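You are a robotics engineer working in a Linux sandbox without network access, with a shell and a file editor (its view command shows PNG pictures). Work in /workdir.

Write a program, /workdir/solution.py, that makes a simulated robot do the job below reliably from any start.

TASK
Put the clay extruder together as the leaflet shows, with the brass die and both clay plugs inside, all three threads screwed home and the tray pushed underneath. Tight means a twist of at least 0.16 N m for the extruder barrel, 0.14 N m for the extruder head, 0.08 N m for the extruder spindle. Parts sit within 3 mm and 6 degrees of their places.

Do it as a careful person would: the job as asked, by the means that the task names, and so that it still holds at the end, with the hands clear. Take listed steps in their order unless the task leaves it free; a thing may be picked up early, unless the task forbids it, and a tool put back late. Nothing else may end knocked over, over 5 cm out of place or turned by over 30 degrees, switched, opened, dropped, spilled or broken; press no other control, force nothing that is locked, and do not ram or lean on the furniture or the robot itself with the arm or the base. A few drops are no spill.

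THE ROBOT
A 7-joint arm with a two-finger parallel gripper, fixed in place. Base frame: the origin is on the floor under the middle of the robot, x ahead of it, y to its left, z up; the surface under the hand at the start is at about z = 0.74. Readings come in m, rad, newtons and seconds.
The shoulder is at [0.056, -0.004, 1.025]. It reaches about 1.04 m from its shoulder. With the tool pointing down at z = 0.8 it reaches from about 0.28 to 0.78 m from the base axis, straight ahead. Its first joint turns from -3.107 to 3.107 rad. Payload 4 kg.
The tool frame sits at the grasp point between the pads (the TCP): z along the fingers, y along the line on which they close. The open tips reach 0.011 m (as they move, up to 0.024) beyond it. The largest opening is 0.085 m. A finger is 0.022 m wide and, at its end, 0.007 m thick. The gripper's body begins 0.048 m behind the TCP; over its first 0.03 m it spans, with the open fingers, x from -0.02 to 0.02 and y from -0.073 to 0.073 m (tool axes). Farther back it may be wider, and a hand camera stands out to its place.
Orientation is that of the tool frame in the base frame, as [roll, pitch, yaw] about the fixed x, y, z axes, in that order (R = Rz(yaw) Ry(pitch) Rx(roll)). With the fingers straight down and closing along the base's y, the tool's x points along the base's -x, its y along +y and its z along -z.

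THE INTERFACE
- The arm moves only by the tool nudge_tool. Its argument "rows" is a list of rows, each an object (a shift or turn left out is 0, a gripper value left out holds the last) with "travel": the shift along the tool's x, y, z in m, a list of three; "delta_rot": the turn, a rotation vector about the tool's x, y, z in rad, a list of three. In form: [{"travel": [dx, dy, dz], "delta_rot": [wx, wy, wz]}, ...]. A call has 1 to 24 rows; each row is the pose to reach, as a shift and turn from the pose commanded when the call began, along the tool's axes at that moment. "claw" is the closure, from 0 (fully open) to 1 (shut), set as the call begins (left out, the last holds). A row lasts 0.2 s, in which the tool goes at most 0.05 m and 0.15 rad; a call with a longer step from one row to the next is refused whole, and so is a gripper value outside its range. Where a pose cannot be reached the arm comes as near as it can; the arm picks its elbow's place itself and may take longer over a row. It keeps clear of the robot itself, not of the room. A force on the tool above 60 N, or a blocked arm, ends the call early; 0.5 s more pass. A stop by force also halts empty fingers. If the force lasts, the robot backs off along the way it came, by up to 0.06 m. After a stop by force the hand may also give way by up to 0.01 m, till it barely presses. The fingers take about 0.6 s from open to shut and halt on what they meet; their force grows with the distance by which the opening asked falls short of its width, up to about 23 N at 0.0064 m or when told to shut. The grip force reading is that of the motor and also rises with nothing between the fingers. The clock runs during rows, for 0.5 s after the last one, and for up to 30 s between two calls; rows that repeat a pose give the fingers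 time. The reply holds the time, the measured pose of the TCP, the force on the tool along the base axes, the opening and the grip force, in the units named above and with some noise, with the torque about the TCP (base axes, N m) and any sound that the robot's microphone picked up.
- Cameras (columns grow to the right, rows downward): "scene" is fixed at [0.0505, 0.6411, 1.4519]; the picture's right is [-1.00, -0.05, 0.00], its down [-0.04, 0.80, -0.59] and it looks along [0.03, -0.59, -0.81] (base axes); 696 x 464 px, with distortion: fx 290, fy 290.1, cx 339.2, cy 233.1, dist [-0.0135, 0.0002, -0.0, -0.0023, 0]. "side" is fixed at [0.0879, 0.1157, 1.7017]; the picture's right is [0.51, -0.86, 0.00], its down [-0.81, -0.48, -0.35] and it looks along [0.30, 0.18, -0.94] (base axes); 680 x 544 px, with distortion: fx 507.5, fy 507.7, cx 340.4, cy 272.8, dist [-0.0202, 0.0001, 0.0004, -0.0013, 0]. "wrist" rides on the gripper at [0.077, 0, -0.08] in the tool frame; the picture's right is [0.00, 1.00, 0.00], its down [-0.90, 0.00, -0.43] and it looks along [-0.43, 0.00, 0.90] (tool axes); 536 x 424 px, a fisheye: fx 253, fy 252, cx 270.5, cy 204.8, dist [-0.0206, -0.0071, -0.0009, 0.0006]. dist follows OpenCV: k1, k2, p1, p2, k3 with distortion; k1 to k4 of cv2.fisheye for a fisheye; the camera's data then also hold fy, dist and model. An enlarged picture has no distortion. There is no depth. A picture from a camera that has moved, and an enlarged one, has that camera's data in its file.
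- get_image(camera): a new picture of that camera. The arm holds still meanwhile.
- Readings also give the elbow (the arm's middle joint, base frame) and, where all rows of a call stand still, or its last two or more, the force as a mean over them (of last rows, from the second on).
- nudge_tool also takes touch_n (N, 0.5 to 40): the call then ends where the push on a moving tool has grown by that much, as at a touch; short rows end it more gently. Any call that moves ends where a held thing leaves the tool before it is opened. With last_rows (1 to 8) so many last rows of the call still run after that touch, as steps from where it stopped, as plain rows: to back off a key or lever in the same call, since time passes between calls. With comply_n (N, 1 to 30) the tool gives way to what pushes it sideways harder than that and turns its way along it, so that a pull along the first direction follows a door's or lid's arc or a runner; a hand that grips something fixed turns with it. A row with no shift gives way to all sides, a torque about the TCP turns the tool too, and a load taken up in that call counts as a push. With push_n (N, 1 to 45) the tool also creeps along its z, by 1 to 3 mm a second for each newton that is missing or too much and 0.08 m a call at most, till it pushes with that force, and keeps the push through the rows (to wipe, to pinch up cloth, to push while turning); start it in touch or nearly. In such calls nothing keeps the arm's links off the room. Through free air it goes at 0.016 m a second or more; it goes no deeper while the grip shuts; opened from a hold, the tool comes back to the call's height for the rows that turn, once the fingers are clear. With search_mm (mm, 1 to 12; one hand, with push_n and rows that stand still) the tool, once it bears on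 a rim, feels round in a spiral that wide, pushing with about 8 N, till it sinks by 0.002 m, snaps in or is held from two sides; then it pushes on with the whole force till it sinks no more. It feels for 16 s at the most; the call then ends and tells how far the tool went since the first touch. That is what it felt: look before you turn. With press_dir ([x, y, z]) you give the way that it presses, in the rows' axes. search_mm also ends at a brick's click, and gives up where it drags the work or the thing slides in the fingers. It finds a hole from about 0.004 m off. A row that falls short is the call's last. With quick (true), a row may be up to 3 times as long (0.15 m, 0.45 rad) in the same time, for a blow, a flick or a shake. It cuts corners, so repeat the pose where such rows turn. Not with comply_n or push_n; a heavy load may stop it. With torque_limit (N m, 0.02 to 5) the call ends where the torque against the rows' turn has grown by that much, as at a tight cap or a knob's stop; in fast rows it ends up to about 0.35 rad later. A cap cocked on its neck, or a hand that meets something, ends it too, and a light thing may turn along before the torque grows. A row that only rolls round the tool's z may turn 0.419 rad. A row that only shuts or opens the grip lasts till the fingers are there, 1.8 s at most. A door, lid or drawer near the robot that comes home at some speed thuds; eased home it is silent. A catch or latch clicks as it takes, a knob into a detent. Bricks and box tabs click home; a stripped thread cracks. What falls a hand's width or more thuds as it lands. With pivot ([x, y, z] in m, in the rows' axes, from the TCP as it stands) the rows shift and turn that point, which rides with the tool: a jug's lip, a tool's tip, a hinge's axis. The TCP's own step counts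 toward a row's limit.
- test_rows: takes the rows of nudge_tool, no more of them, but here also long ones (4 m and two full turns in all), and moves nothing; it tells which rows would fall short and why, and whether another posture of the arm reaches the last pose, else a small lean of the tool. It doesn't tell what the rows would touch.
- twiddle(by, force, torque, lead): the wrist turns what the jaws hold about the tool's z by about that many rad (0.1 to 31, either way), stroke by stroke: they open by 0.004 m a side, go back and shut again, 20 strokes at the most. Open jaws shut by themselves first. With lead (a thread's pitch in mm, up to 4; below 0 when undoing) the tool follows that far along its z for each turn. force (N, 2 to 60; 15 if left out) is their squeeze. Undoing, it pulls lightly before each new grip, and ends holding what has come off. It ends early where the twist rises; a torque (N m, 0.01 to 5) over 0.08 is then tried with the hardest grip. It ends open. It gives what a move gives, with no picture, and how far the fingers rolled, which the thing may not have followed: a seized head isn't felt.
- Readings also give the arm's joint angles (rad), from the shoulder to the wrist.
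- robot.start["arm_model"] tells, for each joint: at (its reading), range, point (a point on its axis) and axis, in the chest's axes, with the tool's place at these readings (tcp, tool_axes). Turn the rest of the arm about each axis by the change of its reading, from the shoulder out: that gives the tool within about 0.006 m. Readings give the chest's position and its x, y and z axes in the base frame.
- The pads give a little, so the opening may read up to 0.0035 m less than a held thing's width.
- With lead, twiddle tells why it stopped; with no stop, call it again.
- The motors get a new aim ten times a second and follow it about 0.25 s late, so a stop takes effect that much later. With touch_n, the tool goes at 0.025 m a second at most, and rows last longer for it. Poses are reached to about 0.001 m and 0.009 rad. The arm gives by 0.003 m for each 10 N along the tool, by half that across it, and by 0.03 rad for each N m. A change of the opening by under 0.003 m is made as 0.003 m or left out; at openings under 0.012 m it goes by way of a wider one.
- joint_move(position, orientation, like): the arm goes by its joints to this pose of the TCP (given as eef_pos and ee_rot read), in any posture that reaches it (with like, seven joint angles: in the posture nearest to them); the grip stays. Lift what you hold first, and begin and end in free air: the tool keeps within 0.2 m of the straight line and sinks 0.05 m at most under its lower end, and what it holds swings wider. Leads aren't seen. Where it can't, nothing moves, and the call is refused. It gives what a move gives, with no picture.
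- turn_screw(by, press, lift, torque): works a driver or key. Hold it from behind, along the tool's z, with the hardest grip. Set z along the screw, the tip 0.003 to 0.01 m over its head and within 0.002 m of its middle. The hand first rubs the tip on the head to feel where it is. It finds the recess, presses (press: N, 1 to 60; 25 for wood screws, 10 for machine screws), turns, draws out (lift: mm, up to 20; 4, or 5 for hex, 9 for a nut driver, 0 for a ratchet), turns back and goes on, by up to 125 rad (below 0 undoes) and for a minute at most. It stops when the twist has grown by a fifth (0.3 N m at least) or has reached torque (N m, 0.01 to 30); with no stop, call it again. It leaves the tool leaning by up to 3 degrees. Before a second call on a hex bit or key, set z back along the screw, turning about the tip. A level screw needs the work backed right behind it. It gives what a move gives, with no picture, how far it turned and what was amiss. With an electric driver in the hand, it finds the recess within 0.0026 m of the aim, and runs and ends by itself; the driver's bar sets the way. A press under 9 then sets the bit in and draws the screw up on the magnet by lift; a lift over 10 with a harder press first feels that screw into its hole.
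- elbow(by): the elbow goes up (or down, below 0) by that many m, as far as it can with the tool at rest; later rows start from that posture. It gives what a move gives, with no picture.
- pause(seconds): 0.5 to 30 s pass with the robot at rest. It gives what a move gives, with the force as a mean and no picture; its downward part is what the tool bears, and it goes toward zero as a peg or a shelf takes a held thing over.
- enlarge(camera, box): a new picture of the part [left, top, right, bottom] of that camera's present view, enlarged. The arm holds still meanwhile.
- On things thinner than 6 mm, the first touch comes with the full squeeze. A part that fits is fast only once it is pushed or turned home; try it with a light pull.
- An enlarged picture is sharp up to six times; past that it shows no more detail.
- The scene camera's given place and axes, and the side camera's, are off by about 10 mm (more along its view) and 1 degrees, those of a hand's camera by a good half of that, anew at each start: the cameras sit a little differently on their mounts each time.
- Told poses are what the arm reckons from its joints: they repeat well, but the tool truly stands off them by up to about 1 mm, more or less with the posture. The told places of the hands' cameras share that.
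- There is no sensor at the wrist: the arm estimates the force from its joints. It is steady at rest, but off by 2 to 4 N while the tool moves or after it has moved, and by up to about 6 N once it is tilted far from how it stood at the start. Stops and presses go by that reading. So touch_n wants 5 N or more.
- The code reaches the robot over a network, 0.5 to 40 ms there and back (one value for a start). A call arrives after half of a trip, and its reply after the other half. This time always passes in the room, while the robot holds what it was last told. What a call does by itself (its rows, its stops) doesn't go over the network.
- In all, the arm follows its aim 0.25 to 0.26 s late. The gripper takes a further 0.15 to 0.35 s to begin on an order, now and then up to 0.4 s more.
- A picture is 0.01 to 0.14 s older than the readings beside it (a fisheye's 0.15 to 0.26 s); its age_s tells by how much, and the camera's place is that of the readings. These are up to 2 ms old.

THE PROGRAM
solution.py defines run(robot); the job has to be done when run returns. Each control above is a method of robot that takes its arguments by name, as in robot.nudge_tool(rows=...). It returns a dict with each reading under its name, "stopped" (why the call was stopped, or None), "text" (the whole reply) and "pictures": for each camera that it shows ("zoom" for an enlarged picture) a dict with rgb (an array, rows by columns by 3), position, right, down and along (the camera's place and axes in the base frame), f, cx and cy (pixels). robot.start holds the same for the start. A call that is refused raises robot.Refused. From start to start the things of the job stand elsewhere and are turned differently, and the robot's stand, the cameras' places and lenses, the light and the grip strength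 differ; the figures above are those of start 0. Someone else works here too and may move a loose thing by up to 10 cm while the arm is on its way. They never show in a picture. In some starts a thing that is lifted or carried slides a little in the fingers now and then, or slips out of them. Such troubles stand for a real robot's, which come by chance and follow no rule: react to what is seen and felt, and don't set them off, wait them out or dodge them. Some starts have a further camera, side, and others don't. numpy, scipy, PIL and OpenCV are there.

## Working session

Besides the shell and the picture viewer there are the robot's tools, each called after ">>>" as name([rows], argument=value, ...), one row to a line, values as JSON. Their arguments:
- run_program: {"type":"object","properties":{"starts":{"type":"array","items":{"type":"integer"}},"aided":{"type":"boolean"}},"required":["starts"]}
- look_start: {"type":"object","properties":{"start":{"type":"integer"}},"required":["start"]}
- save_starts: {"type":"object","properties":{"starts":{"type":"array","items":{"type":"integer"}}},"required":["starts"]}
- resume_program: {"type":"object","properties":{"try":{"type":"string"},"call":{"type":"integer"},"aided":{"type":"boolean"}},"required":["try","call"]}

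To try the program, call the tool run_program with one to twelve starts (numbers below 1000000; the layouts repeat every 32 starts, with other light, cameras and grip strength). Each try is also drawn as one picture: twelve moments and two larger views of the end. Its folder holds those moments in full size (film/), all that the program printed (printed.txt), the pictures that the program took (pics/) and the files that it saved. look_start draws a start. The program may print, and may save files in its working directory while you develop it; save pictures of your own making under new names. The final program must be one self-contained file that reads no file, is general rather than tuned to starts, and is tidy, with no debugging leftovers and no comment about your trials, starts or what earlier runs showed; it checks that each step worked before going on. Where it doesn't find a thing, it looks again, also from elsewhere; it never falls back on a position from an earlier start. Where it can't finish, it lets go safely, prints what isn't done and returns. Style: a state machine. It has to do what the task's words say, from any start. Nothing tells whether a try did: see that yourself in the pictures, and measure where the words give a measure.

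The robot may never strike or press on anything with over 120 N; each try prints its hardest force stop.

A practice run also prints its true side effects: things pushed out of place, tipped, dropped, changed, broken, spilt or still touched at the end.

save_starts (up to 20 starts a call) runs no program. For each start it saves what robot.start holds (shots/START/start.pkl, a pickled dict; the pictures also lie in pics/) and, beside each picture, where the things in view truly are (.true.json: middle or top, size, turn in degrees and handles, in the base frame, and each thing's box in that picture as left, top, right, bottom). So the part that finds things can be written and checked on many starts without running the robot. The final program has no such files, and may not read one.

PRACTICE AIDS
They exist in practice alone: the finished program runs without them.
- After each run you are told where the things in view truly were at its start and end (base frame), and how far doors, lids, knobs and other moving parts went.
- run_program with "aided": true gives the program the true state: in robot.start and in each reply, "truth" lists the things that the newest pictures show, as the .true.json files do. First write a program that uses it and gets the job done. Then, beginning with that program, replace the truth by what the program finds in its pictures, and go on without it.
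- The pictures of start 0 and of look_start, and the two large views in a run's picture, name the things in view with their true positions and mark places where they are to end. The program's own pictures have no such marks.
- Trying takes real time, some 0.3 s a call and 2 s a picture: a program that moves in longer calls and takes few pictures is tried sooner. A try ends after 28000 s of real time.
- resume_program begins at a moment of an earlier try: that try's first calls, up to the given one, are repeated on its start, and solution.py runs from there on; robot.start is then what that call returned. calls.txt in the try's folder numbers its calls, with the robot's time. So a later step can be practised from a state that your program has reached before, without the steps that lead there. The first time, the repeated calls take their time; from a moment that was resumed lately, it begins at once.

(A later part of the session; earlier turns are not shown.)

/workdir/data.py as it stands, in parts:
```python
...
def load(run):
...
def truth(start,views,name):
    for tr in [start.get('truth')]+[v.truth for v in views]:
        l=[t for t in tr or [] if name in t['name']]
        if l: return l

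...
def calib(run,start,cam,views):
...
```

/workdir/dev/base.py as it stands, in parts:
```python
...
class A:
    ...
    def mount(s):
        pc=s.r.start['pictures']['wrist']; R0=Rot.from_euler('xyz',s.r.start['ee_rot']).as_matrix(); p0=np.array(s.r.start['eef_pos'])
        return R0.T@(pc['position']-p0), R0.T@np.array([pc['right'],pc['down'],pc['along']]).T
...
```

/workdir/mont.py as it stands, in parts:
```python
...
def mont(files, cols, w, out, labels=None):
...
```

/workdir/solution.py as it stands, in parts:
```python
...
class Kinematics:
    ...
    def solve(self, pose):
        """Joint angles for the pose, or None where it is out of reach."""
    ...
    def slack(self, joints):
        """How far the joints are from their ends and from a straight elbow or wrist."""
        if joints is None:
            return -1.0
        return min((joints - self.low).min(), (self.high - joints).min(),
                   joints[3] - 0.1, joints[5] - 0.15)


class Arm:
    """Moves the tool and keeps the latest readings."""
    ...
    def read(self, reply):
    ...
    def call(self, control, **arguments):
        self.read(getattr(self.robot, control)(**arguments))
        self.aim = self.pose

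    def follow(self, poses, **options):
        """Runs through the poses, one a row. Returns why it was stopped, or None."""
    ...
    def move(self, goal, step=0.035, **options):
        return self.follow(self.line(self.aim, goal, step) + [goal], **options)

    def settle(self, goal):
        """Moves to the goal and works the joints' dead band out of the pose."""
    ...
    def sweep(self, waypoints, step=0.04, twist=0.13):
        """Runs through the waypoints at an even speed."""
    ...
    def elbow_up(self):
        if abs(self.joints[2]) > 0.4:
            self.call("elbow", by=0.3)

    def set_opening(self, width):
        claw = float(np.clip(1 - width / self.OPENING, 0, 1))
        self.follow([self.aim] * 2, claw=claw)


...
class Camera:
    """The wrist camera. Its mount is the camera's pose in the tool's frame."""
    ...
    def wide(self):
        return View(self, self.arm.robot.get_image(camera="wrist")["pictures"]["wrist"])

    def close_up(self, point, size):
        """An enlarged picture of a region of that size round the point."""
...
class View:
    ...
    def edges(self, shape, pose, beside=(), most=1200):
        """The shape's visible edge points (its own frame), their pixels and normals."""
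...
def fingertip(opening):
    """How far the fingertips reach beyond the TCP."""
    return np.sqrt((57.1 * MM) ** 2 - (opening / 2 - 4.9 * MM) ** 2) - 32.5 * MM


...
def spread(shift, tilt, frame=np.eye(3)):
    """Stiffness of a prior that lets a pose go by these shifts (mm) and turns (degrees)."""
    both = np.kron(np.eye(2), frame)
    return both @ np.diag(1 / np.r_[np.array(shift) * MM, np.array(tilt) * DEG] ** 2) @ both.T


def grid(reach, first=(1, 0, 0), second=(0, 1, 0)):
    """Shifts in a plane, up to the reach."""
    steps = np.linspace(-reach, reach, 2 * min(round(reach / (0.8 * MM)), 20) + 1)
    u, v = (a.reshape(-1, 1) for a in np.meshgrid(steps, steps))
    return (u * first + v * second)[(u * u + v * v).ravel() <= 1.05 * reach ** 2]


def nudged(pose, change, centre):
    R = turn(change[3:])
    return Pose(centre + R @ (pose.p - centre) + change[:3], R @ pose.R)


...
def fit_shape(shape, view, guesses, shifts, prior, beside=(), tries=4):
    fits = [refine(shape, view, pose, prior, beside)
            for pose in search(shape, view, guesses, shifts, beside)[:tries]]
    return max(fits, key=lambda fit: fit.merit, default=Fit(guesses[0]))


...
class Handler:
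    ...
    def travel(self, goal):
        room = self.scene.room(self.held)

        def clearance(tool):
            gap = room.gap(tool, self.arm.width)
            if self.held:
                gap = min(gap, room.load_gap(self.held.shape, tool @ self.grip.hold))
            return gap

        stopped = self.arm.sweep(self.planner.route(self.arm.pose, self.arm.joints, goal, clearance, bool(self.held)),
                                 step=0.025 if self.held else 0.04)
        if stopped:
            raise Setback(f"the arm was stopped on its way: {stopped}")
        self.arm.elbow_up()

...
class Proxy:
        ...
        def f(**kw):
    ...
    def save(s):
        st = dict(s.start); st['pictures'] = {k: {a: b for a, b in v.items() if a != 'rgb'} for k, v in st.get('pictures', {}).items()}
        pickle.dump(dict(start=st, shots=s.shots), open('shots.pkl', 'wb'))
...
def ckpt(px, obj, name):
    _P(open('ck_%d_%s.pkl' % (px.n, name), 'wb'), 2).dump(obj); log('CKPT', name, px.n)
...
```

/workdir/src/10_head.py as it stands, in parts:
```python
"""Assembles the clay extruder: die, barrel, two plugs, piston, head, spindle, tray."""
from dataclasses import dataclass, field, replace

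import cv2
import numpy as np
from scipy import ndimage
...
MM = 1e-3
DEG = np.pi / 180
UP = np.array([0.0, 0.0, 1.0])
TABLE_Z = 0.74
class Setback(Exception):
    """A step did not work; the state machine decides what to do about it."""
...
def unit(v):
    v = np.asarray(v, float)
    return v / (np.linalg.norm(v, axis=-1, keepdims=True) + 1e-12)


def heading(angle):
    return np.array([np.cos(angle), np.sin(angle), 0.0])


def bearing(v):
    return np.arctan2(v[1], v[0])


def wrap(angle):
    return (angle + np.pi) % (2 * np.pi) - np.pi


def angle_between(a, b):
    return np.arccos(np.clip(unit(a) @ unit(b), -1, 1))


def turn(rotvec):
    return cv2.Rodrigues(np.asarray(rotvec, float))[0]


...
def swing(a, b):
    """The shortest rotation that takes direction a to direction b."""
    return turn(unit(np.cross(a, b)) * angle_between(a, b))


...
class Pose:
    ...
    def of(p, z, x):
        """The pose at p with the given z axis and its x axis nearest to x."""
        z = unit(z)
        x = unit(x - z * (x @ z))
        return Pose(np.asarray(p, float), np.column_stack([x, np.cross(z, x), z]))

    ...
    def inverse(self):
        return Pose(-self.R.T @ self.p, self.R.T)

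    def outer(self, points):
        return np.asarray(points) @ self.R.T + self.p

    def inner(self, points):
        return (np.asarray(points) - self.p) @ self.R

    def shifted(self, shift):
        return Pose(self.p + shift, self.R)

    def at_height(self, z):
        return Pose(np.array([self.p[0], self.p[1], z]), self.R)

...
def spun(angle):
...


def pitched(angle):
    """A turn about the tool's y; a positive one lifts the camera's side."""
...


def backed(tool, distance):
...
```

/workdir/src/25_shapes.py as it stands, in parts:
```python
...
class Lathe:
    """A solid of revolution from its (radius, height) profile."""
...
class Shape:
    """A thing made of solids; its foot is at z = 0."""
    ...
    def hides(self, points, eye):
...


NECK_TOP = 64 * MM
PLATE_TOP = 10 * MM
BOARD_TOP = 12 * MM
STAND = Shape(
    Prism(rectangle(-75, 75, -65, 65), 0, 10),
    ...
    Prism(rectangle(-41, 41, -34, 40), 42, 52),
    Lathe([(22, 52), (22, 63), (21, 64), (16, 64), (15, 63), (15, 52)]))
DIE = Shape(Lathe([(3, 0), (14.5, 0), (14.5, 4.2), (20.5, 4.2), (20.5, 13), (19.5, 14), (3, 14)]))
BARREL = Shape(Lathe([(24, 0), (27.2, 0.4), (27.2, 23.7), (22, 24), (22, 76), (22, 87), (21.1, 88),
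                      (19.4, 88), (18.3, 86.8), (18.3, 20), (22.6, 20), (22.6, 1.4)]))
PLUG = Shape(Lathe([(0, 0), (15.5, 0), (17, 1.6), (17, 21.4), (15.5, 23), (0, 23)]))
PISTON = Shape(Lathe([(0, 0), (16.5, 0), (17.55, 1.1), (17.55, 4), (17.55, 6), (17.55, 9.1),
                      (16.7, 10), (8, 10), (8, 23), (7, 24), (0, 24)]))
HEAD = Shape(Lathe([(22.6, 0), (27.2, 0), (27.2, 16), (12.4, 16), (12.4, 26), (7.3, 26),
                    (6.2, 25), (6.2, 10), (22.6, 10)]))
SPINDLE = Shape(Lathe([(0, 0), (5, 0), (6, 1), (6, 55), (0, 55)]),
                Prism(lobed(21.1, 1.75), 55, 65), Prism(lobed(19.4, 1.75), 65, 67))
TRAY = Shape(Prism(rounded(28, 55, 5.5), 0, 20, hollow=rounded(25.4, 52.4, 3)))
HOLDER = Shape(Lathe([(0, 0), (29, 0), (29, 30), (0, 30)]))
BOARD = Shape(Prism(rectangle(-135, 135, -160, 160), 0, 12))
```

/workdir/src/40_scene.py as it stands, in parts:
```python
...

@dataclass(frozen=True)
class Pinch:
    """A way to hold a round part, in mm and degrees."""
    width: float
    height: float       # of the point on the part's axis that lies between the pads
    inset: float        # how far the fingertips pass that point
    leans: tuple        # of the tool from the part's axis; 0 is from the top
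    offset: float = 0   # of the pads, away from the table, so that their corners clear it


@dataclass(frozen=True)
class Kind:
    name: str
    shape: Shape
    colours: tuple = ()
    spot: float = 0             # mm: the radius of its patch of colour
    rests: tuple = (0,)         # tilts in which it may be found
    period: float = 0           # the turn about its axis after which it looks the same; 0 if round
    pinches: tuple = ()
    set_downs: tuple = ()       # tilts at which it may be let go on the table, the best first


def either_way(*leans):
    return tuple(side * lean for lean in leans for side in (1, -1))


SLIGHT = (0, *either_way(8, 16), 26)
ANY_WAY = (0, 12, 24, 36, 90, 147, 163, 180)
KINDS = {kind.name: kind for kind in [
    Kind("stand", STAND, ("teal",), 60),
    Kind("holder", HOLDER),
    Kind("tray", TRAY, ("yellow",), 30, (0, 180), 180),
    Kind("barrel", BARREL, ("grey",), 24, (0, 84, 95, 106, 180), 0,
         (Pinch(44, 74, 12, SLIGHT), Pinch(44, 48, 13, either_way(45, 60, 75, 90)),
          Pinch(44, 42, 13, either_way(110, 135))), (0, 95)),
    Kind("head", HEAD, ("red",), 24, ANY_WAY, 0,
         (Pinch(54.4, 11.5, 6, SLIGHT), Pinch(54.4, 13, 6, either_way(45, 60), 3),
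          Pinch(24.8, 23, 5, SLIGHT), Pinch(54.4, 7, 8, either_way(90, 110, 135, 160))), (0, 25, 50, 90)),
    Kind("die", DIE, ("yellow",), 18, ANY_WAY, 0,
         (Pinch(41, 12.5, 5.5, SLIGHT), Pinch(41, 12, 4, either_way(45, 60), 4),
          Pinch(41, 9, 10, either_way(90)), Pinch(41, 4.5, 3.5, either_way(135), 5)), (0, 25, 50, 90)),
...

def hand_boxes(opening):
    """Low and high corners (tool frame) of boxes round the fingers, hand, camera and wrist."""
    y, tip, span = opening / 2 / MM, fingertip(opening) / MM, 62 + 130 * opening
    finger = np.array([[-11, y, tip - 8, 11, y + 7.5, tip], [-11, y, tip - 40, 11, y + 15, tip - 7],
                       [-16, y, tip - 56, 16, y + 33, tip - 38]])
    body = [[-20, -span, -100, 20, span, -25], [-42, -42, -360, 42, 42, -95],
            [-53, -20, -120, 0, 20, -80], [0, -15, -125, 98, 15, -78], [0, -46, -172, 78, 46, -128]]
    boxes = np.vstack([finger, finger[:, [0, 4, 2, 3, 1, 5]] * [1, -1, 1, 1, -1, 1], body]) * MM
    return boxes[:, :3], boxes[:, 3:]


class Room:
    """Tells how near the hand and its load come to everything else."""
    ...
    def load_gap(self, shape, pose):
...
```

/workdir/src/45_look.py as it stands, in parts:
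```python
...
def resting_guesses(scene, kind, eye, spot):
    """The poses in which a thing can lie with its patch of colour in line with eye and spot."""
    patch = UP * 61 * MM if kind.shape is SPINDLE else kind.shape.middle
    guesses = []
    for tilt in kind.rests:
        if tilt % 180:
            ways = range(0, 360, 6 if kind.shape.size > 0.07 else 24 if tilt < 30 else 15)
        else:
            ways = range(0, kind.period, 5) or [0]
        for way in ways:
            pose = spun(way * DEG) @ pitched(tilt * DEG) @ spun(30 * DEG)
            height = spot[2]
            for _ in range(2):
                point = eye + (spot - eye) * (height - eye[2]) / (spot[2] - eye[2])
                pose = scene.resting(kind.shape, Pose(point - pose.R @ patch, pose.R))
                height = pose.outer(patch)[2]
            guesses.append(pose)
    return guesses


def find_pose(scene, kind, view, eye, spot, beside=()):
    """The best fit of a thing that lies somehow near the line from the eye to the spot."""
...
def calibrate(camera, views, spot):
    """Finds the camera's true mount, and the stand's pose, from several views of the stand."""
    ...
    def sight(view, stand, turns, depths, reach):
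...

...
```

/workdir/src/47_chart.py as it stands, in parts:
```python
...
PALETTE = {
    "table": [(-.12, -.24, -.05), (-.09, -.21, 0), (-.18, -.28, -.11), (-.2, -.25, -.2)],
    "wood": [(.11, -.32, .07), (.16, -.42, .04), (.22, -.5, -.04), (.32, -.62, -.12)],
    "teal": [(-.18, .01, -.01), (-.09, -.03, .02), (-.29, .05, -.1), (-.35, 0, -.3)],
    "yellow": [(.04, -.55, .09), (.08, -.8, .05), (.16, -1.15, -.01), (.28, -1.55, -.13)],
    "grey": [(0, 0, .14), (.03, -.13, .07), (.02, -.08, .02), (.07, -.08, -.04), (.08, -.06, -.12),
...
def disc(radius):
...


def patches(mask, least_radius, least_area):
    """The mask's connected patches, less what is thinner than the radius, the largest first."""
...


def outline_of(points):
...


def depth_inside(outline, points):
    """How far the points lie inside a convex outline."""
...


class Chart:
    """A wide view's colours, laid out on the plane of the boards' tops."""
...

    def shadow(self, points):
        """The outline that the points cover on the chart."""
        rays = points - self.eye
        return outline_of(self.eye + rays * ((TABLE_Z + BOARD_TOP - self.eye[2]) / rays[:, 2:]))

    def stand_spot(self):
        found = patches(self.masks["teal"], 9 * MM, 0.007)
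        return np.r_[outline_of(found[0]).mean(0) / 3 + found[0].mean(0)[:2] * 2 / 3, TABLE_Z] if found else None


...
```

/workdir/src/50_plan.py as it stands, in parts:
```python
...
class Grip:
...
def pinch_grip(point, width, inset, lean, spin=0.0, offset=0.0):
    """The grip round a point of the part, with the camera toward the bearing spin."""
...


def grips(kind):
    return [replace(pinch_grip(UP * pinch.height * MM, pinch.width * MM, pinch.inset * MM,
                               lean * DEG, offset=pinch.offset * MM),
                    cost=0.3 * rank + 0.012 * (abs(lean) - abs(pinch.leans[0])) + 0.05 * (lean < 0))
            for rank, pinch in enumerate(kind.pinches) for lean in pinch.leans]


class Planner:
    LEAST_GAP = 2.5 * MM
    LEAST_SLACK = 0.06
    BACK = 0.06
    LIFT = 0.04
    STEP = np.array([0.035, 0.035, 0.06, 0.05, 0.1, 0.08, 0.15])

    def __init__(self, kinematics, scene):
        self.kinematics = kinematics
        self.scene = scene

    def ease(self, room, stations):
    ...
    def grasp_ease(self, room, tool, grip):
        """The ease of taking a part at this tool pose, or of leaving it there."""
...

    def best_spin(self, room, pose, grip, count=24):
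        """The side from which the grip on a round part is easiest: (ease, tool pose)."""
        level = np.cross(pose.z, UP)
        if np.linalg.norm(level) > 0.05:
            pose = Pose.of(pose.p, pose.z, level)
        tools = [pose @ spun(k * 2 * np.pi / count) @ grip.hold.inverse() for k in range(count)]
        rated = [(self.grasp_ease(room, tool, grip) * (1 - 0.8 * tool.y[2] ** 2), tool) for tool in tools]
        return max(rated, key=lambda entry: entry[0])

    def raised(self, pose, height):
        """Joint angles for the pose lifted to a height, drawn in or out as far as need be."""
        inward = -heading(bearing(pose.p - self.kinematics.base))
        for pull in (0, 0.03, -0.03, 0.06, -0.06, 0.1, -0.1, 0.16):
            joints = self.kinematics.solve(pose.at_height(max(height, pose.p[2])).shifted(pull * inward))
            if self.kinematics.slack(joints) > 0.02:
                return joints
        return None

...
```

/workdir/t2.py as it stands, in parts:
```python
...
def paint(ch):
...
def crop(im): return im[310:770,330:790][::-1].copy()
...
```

View /workdir/v/a.png

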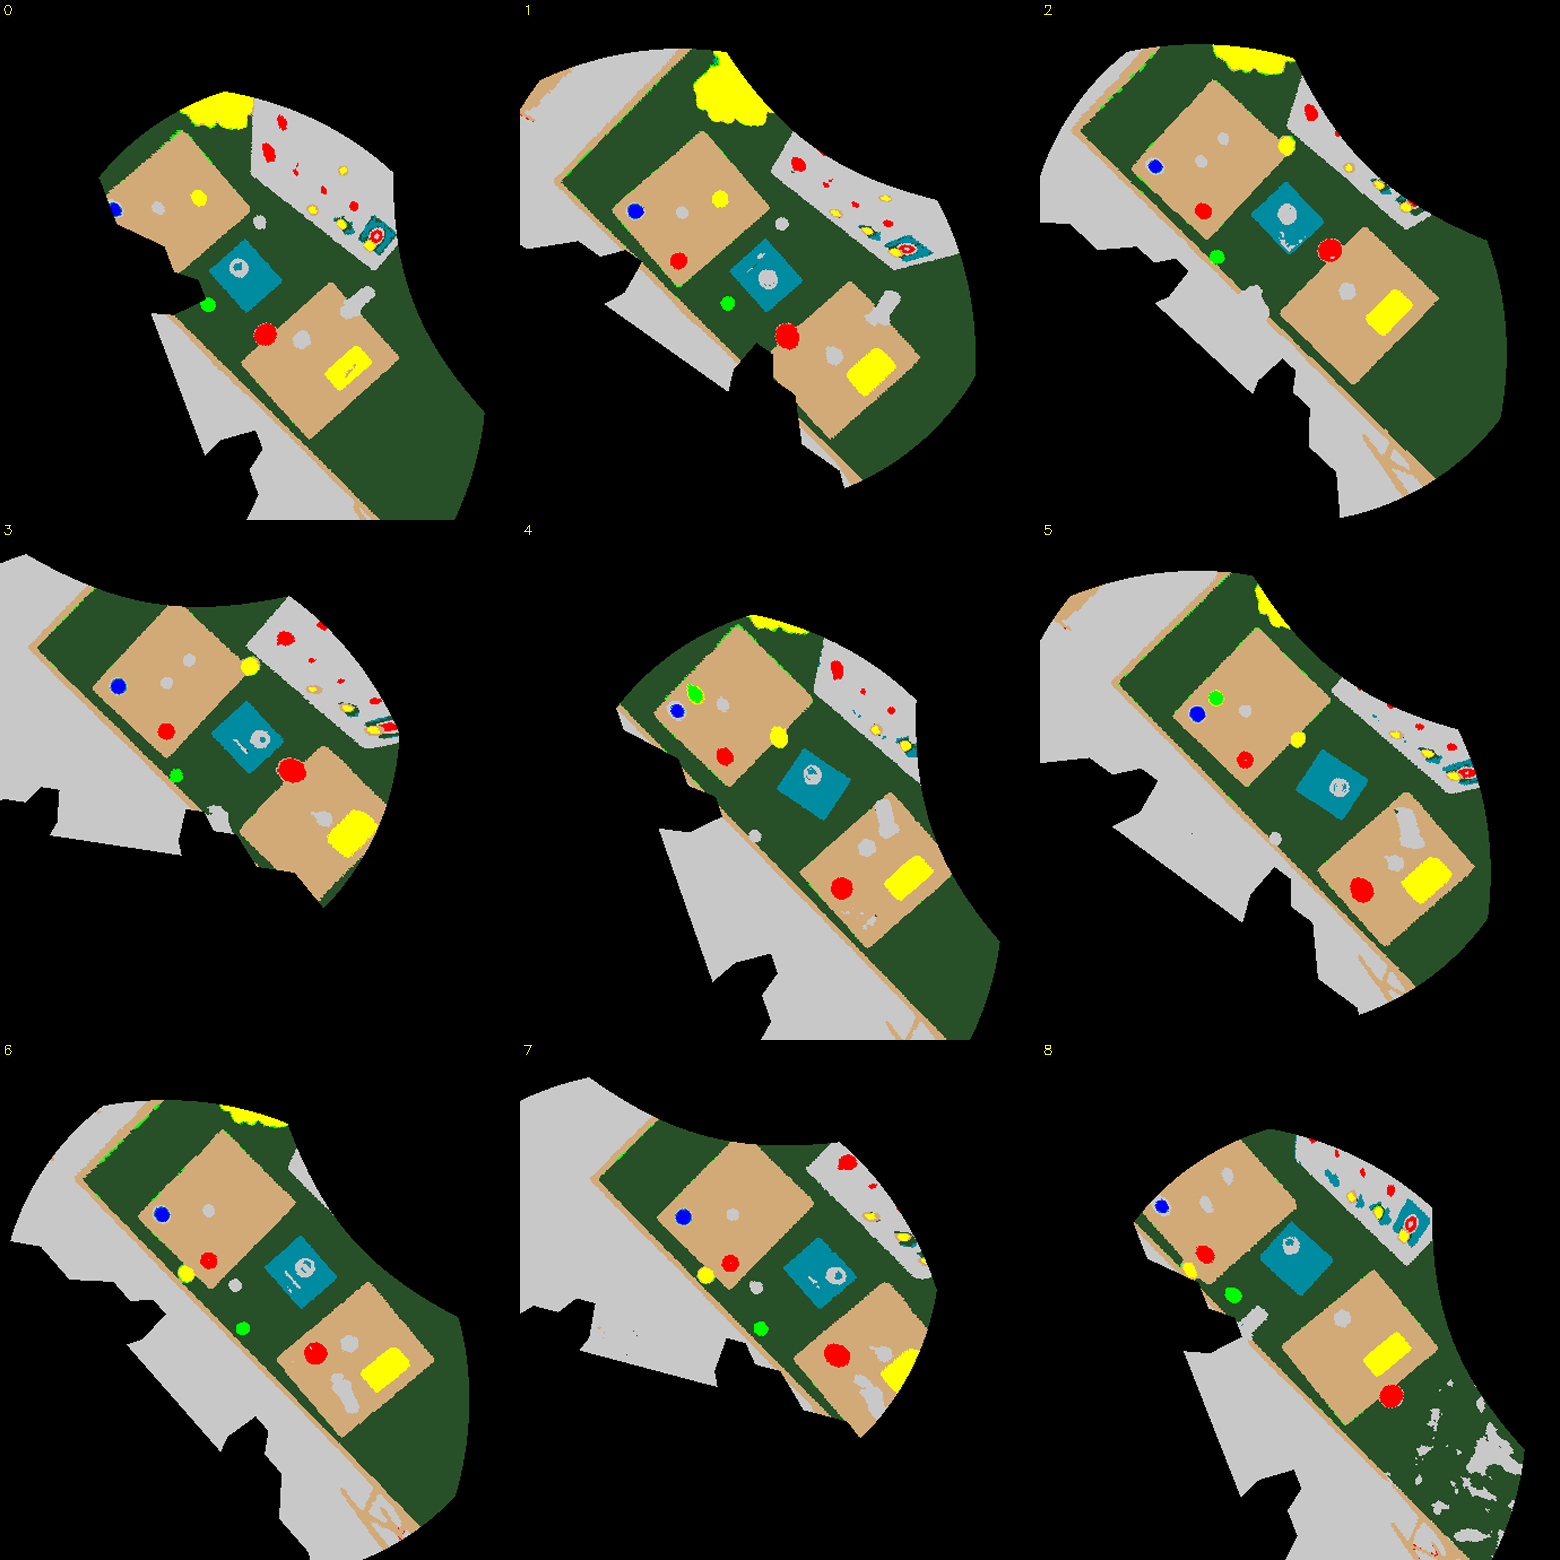

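```bash
cd /workdir && python3 - <<'E'
def sub(f,a,b):
    s=open(f).read(); assert a in s,(f,a); open(f,'w').write(s.replace(a,b))
def cut(f,a,b=None):
    s=open(f).read(); i=s.index(a); j=s.index(b) if b else len(s); return s[:i],s[j:]
sub('src/10_head.py','from dataclasses import dataclass, field, replace\n','from dataclasses import dataclass, field, replace\nfrom enum import Enum\nfrom itertools import product\n')
sub('src/25_shapes.py','NECK_TOP = 64 * MM\n','')
sub('src/25_shapes.py','''STAND = Shape(''','''NECK = Lathe([(22, 52), (22, 63), (21, 64), (16, 64), (15, 63), (15, 52)])
STAND = Shape(''')
sub('src/25_shapes.py','''    Lathe([(22, 52), (22, 63), (21, 64), (16, 64), (15, 63), (15, 52)]))''','''    NECK)''')
# chart
a,_=cut('src/47_chart.py','    def stand_spot(self):')
open('src/47_chart.py','w').write(a+'''    def claim(self, outline, colours=PALETTE):
        """Takes what lies in the outline off the chart."""
        area = cv2.dilate(self.area(outline), disc(3 * MM)) > 0
        for colour in colours:
            self.masks[colour][area] = False

    def is_bare(self, points):
        """Whether the view shows nothing but table or wood at all these points."""
        cells = np.clip((self.shadow_points(points)[:, :2] + self.REACH) / self.CELL, 0, len(self.near) - 1)
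        column, row = cells.astype(int).T
        return (self.masks["table"][row, column] | self.masks["wood"][row, column]).all()


@dataclass
class Sighting:
    """A patch of colour that may be a part."""
    colour: str
    chart: Chart
    spot: np.ndarray


def next_sighting(charts, colour, area):
    """The patch of that colour in the area that is likeliest to be a part, or None."""
    def doubt(sighting):
        spot, eye = sighting.spot, sighting.chart.eye
        ray = spot + np.linspace(0, 0.07, 8)[:, None] * unit(eye - spot)
        glare = any(chart.is_bare(ray) for chart in charts)
        return glare + np.linalg.norm((spot - eye)[:2])

    for radius in (12 * MM, 3 * MM):
        found = [Sighting(colour, chart, patch.mean(0)) for chart in charts
                 for patch in patches(chart.masks[colour] & area & (chart.near < 0.45), radius, 4e-4)]
        if found:
            return min(found, key=doubt)
    return None


def anywhere(charts, colour):
    return np.any([chart.masks[colour] for chart in charts], 0)


def find_table(charts):
    found = patches(anywhere(charts, "table"), 9 * MM, 0.01)
    if not found:
        raise Setback("the table is not in view")
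    return outline_of(np.vstack(found))


def find_boards(charts, table):
    boards = []
    for patch in patches(anywhere(charts, "wood") & (Chart.area(table) > 0), 15 * MM, 0.04):
        centre, (width, length), angle = cv2.minAreaRect(np.float32(patch[:, :2]))
        guess = Pose(np.r_[centre, TABLE_Z]) @ spun((angle + 90 * (width > length)) * DEG)
        view = min(charts, key=lambda chart: np.linalg.norm(chart.eye - guess.p)).view
        guesses = [guess @ spun(step * DEG) for step in range(-6, 7, 2)]
        boards.append(fit_shape(BOARD, view, guesses, grid(0.02), spread([8, 8, 1], [0.2, 0.2, 3])).pose)
    return boards


def find_leaflet(chart, table):
    """Points on the leaflet, which leans back from the edge that faces the camera."""
    paper = np.any([chart.masks[colour] for colour in ("grey", "red", "teal")], 0) & (Chart.area(table) > 0)
    paper = cv2.morphologyEx(paper.astype(np.uint8), cv2.MORPH_CLOSE, disc(6 * MM))
    for patch in patches(ndimage.binary_fill_holes(paper), 33 * MM, 0.03)[:1]:
        corners = cv2.approxPolyDP(outline_of(patch), 4 * MM, True)[:, 0]
        sides = np.roll(corners, -1, 0) - corners
        k = np.argmax(sides[:, ::-1] * [-1, 1] @ unit(patch.mean(0)[:2] - chart.eye[:2]))
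        foot = Pose(np.r_[corners[k], TABLE_Z]) @ spun(bearing(sides[k]))
        along = np.arange(-0.03, np.linalg.norm(sides[k]) + 0.03, 8 * MM)
        return foot.outer([[x, 0.36 * z, z] for x in along for z in np.arange(0, 0.28, 8 * MM)])
    return np.zeros((0, 3))


def find_cloth(chart, table):
    """Points on a box round any yellow thing that is too large to be a part."""
    found = patches(chart.masks["yellow"] & (Chart.area(table) > 0), 9 * MM, 0.013)
    return np.vstack([np.zeros((0, 3))] + [patch[::5] + z * UP for patch in found for z in (0, 0.03, 0.06)])
''')
sub('src/47_chart.py','''    def shadow(self, points):
        """The outline that the points cover on the chart."""
        rays = points - self.eye
        return outline_of(self.eye + rays * ((TABLE_Z + BOARD_TOP - self.eye[2]) / rays[:, 2:]))

    def claim(self, outline, colours=PALETTE):
        """Takes what lies in the outline off the chart."""
        area = cv2.dilate(self.area(outline), disc(3 * MM)) > 0
''','''    def shadow(self, points):
        """Where the points appear on the chart."""
        rays = points - self.eye
        return self.eye + rays * ((TABLE_Z + BOARD_TOP - self.eye[2]) / rays[:, 2:])

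    def claim(self, points, colours=PALETTE):
        """Takes what the points cover off the chart."""
        area = cv2.dilate(self.area(outline_of(self.shadow(points))), disc(3 * MM)) > 0
''')
sub('src/47_chart.py','self.shadow_points(points)','self.shadow(points)')
# scene
a,b=cut('src/40_scene.py','@dataclass(frozen=True)\nclass Kind:','def hand_boxes')
open('src/40_scene.py','w').write(a+'''@dataclass(frozen=True)
class Kind:
    name: str
    shape: Shape
    colours: tuple = ()
    rests: tuple = (0,)         # tilts in which it may be found
    period: int = 0             # the turn about its axis after which it looks the same; 0 if round
    pinches: tuple = ()
    set_downs: tuple = (0,)     # tilts at which it may be let go on the table, the best first


def either_way(*leans):
    return tuple(side * lean for lean in leans for side in (1, -1))


SLIGHT = (0, *either_way(8, 16), 26)
ANY_WAY = (0, 12, 24, 36, 90, 147, 163, 180)
KINDS = {kind.name: kind for kind in [
    Kind("stand", STAND),
    Kind("holder", HOLDER),
    Kind("tray", TRAY, ("yellow",), (0,), 180, (Pinch(2.6, 14, 7, (0, *either_way(14))),)),
    Kind("barrel", BARREL, ("grey",), (0, 84, 95, 106, 180), 0,
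         (Pinch(44, 74, 12, SLIGHT), Pinch(44, 48, 13, either_way(45, 60, 75, 90)),
          Pinch(44, 42, 13, either_way(110, 135))), (0, 95)),
    Kind("head", HEAD, ("red",), ANY_WAY, 0,
         (Pinch(54.4, 11.5, 6, SLIGHT), Pinch(54.4, 13, 6, either_way(45, 60), 3),
          Pinch(24.8, 23, 5, SLIGHT), Pinch(54.4, 7, 8, either_way(90, 110, 135, 160))), (0, 25, 50, 90)),
    Kind("die", DIE, ("yellow",), ANY_WAY, 0,
         (Pinch(41, 12.5, 5.5, SLIGHT), Pinch(41, 12, 4, either_way(45, 60), 4),
          Pinch(41, 9, 10, either_way(90)), Pinch(41, 4.5, 3.5, either_way(135), 5)), (0, 25, 50, 90)),
    Kind("other die", DIE, ("red", "blue"), (0, 12, 24, 36)),
    Kind("spindle", SPINDLE, ("grey",), (0, 74, 180), 60,
         (Pinch(41, 61, 9, SLIGHT), Pinch(41, 61, 8, either_way(35, 50, 75)),
          Pinch(12, 25, 8, either_way(105, 120, 135, 150))), (74,)),
    Kind("piston", PISTON, ("green",), (0, 12, 24, 36, 90, 107, 124, 180), 0,
         (Pinch(16, 20, 7, SLIGHT), Pinch(16, 21, 4, either_way(45), 3),
          Pinch(35, 5, 8, either_way(90, 110, 135, 160))), (0, 25, 50, 90)),
    Kind("plug", PLUG, ("grey",), (0, 15, 30, 60, 75, 90), 0,
         (Pinch(34, 19, 6, SLIGHT), Pinch(34, 15, 7, either_way(45, 60, 90))), (0, 30, 90))]}


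def all_round(pose):
    """The pose, turned about its own axis in steps."""
    level = np.cross(pose.z, UP)
    if np.linalg.norm(level) > 0.05:
        pose = Pose.of(pose.p, pose.z, level)
    return [pose @ spun(angle * DEG) for angle in range(0, 360, 15)]


@dataclass(eq=False)
class Thing:
    kind: Kind
    pose: Pose

    shape = property(lambda self: self.kind.shape)
    name = property(lambda self: self.kind.name)
    centre = property(lambda self: self.pose.outer(self.shape.middle))
    points = property(lambda self: self.pose.outer(self.shape.skin))
    tilt = property(lambda self: angle_between(self.pose.z, UP))

    def alike(self):
        """The poses in which the thing would offer the same hold."""
        if self.kind.period and self.tilt < 25 * DEG:
            return [self.pose @ spun(angle * DEG) for angle in range(0, 360, self.kind.period)]
        if self.shape is PLUG:
            return all_round(self.pose) + all_round(self.pose.shifted(PLUG.height * self.pose.z) @ pitched(np.pi))
        return all_round(self.pose)


class Scene:
    def __init__(self):
        self.stand = None           # the stand's pose
        self.stack = []             # (kind, height) of the parts that are in place
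        self.loose = []
        self.boards = []
        self.clutter = np.zeros((0, 3))
        self.table = None           # the outline of the table's top

    def on_stand(self, height, depth=0.0):
        return self.stand @ Pose(np.array([0, depth, height]) * MM)

    def fixed(self):
        if self.stand is None:
            return []
        return [Thing(kind, self.on_stand(height)) for kind, height in [(KINDS["stand"], 0), *self.stack]]

    def all(self, name):
        return [thing for thing in self.loose if thing.name == name]

    def floor(self, points, margin=0.0):
        """The height of the table, the board or the stand's plate under each point."""
        height = np.full(np.shape(points)[:-1], TABLE_Z)
        slabs = [(board, BOARD, BOARD_TOP) for board in self.boards]
        for pose, shape, top in slabs + [(self.stand, STAND, PLATE_TOP)] * bool(self.stand):
            over = (np.abs(pose.inner(points)[..., :2]) < shape.high[:2] + margin).all(-1)
            height = np.where(over, TABLE_Z + top, height)
        return height

    def resting(self, shape, pose):
        """The pose, raised or lowered until the shape touches the table or a board."""
        points = pose.outer(shape.skin)
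        return pose.shifted(UP * (self.floor(points) - points[:, 2]).max())

    def near(self, point, *without):
        """(shape, pose) of the things that may hide what is at the point."""
        return [(thing.shape, thing.pose) for thing in self.fixed() + self.loose
                if thing not in without and thing.shape is not HOLDER
                and np.linalg.norm((thing.centre - point)[:2]) < 0.13]

    def room(self, *without):
        clouds = [thing.points for thing in self.fixed() + self.loose if thing not in without]
        return Room(self, np.vstack(clouds + [self.clutter]))


'''+b)
sub('src/45_look.py','''        if tilt % 180:
            ways = range(0, 360, 6 if kind.shape.size > 0.07 else 24 if tilt < 30 else 15)''','''        if tilt % 180:
            ways = range(0, 360, 6 if kind.shape.size > 0.075 else 24 if tilt < 30 else 15)''')
a,b=cut('src/50_plan.py','def grips(kind):','class Planner')
open('src/50_plan.py','w').write(a+'''def grips(kind):
    """Round parts are held across their axis, the tray by an end wall."""
    offset, spins = ([0, -53.7 * MM, 0], (0, np.pi)) if kind.shape is TRAY else (0, (0,))
    return [replace(pinch_grip(UP * pinch.height * MM + offset, pinch.width * MM, pinch.inset * MM,
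                               lean * DEG, spin, pinch.offset * MM),
                    cost=0.3 * rank + 0.012 * (abs(lean) - abs(pinch.leans[0])) + 0.05 * (lean < 0))
            for rank, pinch in enumerate(kind.pinches) for lean in pinch.leans for spin in spins]


'''+b)
a,b=cut('src/50_plan.py','    def best_spin(self','    def raised(')
open('src/50_plan.py','w').write(a+'''    def best_tool(self, room, poses, grip, roll=0.0):
        """(ease, tool pose) for the easiest of a part's poses, best with the last joint near roll."""
        rated = []
        for pose in poses:
            tool = pose @ grip.hold.inverse()
            ease = self.grasp_ease(room, tool, grip) * (1 - 0.8 * tool.y[2] ** 2)
            if ease:
                ease /= 1 + 0.03 * abs(self.kinematics.solve(tool)[6] - roll)
            rated.append((ease, tool))
        return max(rated, key=lambda entry: entry[0])

    def picks(self, thing):
        """The (ease, grip, tool pose) with which the thing can be taken, the best first."""
        room, poses = self.scene.room(thing), thing.alike()
        rated = [(grip, *self.best_tool(room, poses, grip)) for grip in grips(thing.kind)]
        return sorted([(ease, grip, tool) for grip, ease, tool in rated if ease],
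                      key=lambda pick: pick[1].cost - pick[0])

    def direct_pick(self, thing, goals):
        """The best (grip, tool pose) that serves to take the thing and bring it to a goal, or None."""
        room, rated = self.scene.room(thing), []
        for ease, grip, tool in self.picks(thing):
            least = min(ease, self.best_tool(room, goals, grip)[0])
            if least:
                rated.append((least + 0.2 * ease - grip.cost, grip, tool))
        return max(rated, key=lambda entry: entry[0])[1:] if rated else None

    def free_spots(self, thing):
        """Level places with room round them and within easy reach, the best first."""
        scene, base, radius = self.scene, self.kinematics.base, thing.shape.size / 2
        spots = Chart.GRID[::7, ::7].reshape(-1, 3)
        out = np.linalg.norm((spots - base)[:, :2], axis=1)
        spots = spots[(out > 0.38) & (out < 0.66) & (depth_inside(scene.table, spots) > radius + 0.02)]
        ring = np.array([(radius + 8 * MM) * heading(angle) for angle in np.arange(0, 6.2, 0.39)])
        spots = spots[np.ptp(scene.floor(spots[:, None] + ring), axis=1) == 0]
        others = scene.room(thing).points[::7, :2]
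        gaps = np.array([np.linalg.norm(others - spot[:2], axis=1).min() - radius for spot in spots])
        cost = (np.linalg.norm((spots - thing.centre)[:, :2], axis=1) - 4 * np.minimum(gaps, 0.07)
                + np.abs(np.linalg.norm((spots - base)[:, :2], axis=1) - 0.53))
        return [spots[k] for k in np.argsort(cost) if gaps[k] > 0.015][:30:3]

    def berth(self, thing, grip, tilts):
        """A tool pose at which the thing, held in the grip, can be set down, or None."""
        room, spots = self.scene.room(thing), self.free_spots(thing)
        for tilt, spot in product(tilts, spots):
            outward, poses = bearing(spot - self.kinematics.base), []
            for way in either_way(80, 110, 140) if tilt else (0,):
                pose = spun(outward + way * DEG) @ pitched(tilt * DEG)
                pose = pose.shifted(spot - pose.outer(thing.shape.middle))
                poses += all_round(self.scene.resting(thing.shape, pose).shifted(1 * MM * UP))
            ease, tool = self.best_tool(room, poses, grip)
            if ease > 0.5:
                return tool
        return None

    def roundabout_pick(self, thing):
        """A (grip, tool pose) with which the thing can be laid down more handily, or None."""
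        picks = self.picks(thing)
        for tilt, (_, grip, tool) in product(thing.kind.set_downs, picks):
            if self.berth(thing, grip, [tilt]):
                return grip, tool
        return None

'''+b)
sub('src/50_plan.py','BACK = 0.06','BACK = 0.07')
E
cat > src/55_survey.py <<'E'


# ---------------------------------------------------------------- moving and looking

class Worker:
    """Moves the hand clear of what is known, and looks at things."""
    CLOSE_LOOKS = list(product((0, 45, -45, 90, -90), ((0, 25), (25, 0), (45, 15)), (0.3, 0.37)))

    def __init__(self, robot):
        self.arm = Arm(robot)
        self.camera = Camera(self.arm)
        self.scene = Scene()
        self.planner = Planner(self.arm.kinematics, self.scene)
        self.base = self.arm.kinematics.base
        self.held = None
        self.grip = None

    def held_pose(self):
        return self.arm.pose @ self.grip.hold

    def travel(self, goal):
        room = self.scene.room(self.held)

        def clearance(tool):
            gap = room.gap(tool, self.arm.width)
            if self.held:
                gap = min(gap, room.load_gap(self.held.shape, tool @ self.grip.hold))
            return gap

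        route = self.planner.route(self.arm.pose, self.arm.joints, goal, clearance, bool(self.held))
        stopped = self.arm.sweep(route, step=0.025 if self.held else 0.04)
        if stopped:
            raise Setback(f"the arm was stopped on its way: {stopped}")
        self.arm.elbow_up()

    def viewpoint(self, point, distance, side, lean, slant):
        """The tool pose that shows the point from a distance; angles in degrees.

        Side turns the camera from the far side of the hand, lean tips the hand outward and
        slant is the angle between the tool's z and the line of sight.
        """
        outward = bearing(point - self.base)
        R = turn(lean * DEG * heading(outward - np.pi / 2)) @ Pose.of(point, -UP, heading(outward + side * DEG)).R
        ahead = self.camera.mount.p + distance * np.array([-np.sin(slant * DEG), 0, np.cos(slant * DEG)])
        return Pose(point - R @ ahead, R)

    def take_viewpoint(self, point, choices, hiders=()):
        """Goes to the first handy one of the (side, (lean, slant), distance) choices."""
        room = self.scene.room(self.held)

        def merit(tool):
            eye = tool.outer(self.camera.mount.p)
            probes = point + np.vstack([np.eye(3)[:2], -np.eye(3)[:2]]) * 0.02 + 0.015 * UP
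            hidden = sum(shape.hides(pose.inner(probes), pose.inner(eye)).mean() for shape, pose in hiders)
            return min(self.planner.ease(room, [(tool, self.arm.width)]), 1.4) / (1 + 2 * hidden)

        tool = max((self.viewpoint(point, distance, side, *angles) for side, angles, distance in choices), key=merit)
        if not merit(tool):
            raise Setback("there is no place to look from")
        self.travel(tool)

    def chart(self, azimuth, distance=0.57, angles=(12, 12)):
        point = self.base + distance * heading(azimuth) + TABLE_Z * UP
        self.take_viewpoint(point, [(0, angles, 0.48), (0, (angles[0] + 8, angles[1] + 8), 0.46)])
        return Chart(self.camera.wide())

    def find_stand(self):
        """Looks round for the stand, and measures it and the camera's mount."""
        first = bearing((self.scene.stand or self.arm.pose).p - self.base)
        for swivel in (0, 35, -35, 70, -70):
            found = patches(self.chart(first + swivel * DEG).masks["teal"], 6 * MM, 0.008)
            log('teal', [(len(p), p.mean(0)) for p in found])
            for patch in found:
                spot = np.r_[cv2.minAreaRect(np.float32(patch[:, :2]))[0], TABLE_Z + 0.03]
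                if np.linalg.norm((spot - self.base)[:2]) > 0.85:
                    continue
                self.scene.stand, views = Pose(spot).at_height(TABLE_Z), []
                for side, near in ((100, 0.21), (35, 0.26), (-35, 0.21), (-100, 0.26)):
                    self.take_viewpoint(spot, product([side], [(0, 22), (10, 22), (20, 22), (30, 22)],
                                                      [near, near + 0.07]))
                    views.append(self.camera.close_up(spot, 0.21))
                self.scene.stand = calibrate(self.camera, views, spot)
                return
        raise Setback("the stand is not to be seen")

    def confirm_stand(self):
        """Makes sure that the stand is where it was last seen, or finds it anew."""
        if self.scene.stand:
            stand = self.scene.fixed()[0]
            self.take_viewpoint(stand.centre, self.CLOSE_LOOKS)
            fit = fit_shape(STAND, self.camera.close_up(stand.centre, 0.21), [stand.pose], grid(8 * MM),
                            spread([4, 4, 1], [0.3, 0.3, 3]), self.scene.near(stand.centre)[1:])
            log('confirm stand', round(fit.support, 2), (fit.pose.p - stand.pose.p) * 1000)
            if fit.support > 0.5 and np.linalg.norm(fit.pose.p - stand.pose.p) < 3 * MM:
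                return
        self.find_stand()

    def identify(self, sighting, variant):
        """Looks closely at a patch of colour. Returns the thing that it is, or None."""
        scene, eye = self.scene, sighting.chart.eye
        point = sighting.spot + unit(eye - sighting.spot) * (0.03 if sighting.colour == "grey" else 0.01)
        beside = scene.near(point)
        self.take_viewpoint(point, self.CLOSE_LOOKS[6 * (variant % 3):], beside)
        view = self.camera.close_up(point, 0.16)
        kinds = [kind for kind in KINDS.values() if sighting.colour in kind.colours]
        fits = [(find_pose(scene, kind, view, eye, sighting.spot, beside), kind) for kind in kinds]
        fit, kind = max(fits, key=lambda entry: entry[0].merit)
        log('identify', sighting.colour, sighting.spot[:2], [(k.name, round(f.support, 2), round(f.merit)) for f, k in fits], 'T', round(angle_between(fit.pose.z, UP) / DEG), fit.pose.outer(kind.shape.middle))
        return Thing(kind, fit.pose) if fit.support > 0.38 and fit.merit > 8 else None

    def survey(self, wanted, variant):
        """Charts the table and finds the loose things; wanted holds the names of those still needed."""
        scene = self.scene
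        self.arm.set_opening(Arm.OPENING)
        self.confirm_stand()
        offset = scene.stand.p - self.base
        azimuth = bearing(offset) + (0, 9, -9)[variant % 3] * DEG
        charts = [self.chart(azimuth - 30 * DEG), self.chart(azimuth),
                  self.chart(azimuth, np.linalg.norm(offset[:2]) + 0.1, (32, 14)), self.chart(azimuth + 30 * DEG)]
        scene.table = find_table(charts)
        scene.boards = find_boards(charts, scene.table)
        clutter = [find_leaflet(charts[2], scene.table), find_cloth(charts[2], scene.table)]
        scene.clutter = np.vstack(clutter)
        scene.loose = scene.all("holder")
        known = [points for points in clutter if len(points)] + [scene.stand.outer(NECK.edges[:, :3])]
        for chart, points in product(charts, known + [thing.points for thing in scene.fixed()[1:]]):
            chart.claim(points)
        area = cv2.dilate(Chart.area(scene.table), disc(9 * MM)) > 0
        area &= np.linalg.norm((Chart.GRID - self.base)[..., :2], axis=2) < 0.92
        log('survey', 'boards', [(b.p, round(bearing(b.x) / DEG)) for b in scene.boards], 'clutter', [len(c) for c in clutter])

        for colour in ("blue", "red", "yellow", "green", "grey"):
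            for _ in range(12):
                missing = [name for name in wanted if len(scene.all(name)) < wanted.count(name)]
                if colour == "grey" and not any(colour in KINDS[name].colours for name in missing):
                    break
                sighting = next_sighting(charts, colour, area)
                if sighting is None:
                    break
                thing = self.identify(sighting, variant)
                sighting.chart.claim(sighting.spot + grid(0.02), [colour])
                if thing:
                    self.enter(thing)
                    for chart in charts:
                        chart.claim(thing.points, [colour, "grey"])

    def enter(self, thing):
        """Notes a thing, unless it is one that is known; an upright spindle stands in its holder."""
        if any(other.kind is thing.kind and np.linalg.norm(other.centre - thing.centre) < 0.02
               for other in self.scene.loose):
            return
        self.scene.loose.append(thing)
        if thing.shape is SPINDLE and thing.tilt < 10 * DEG:
            self.scene.loose = [other for other in self.scene.loose if other.shape is not HOLDER]
            self.scene.loose.append(Thing(KINDS["holder"], thing.pose))
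E
cat > src/60_work.py <<'E'


# ---------------------------------------------------------------- handling

class Handler(Worker):
    """Picks things up, keeps track of how they lie in the hand, and sets them down."""
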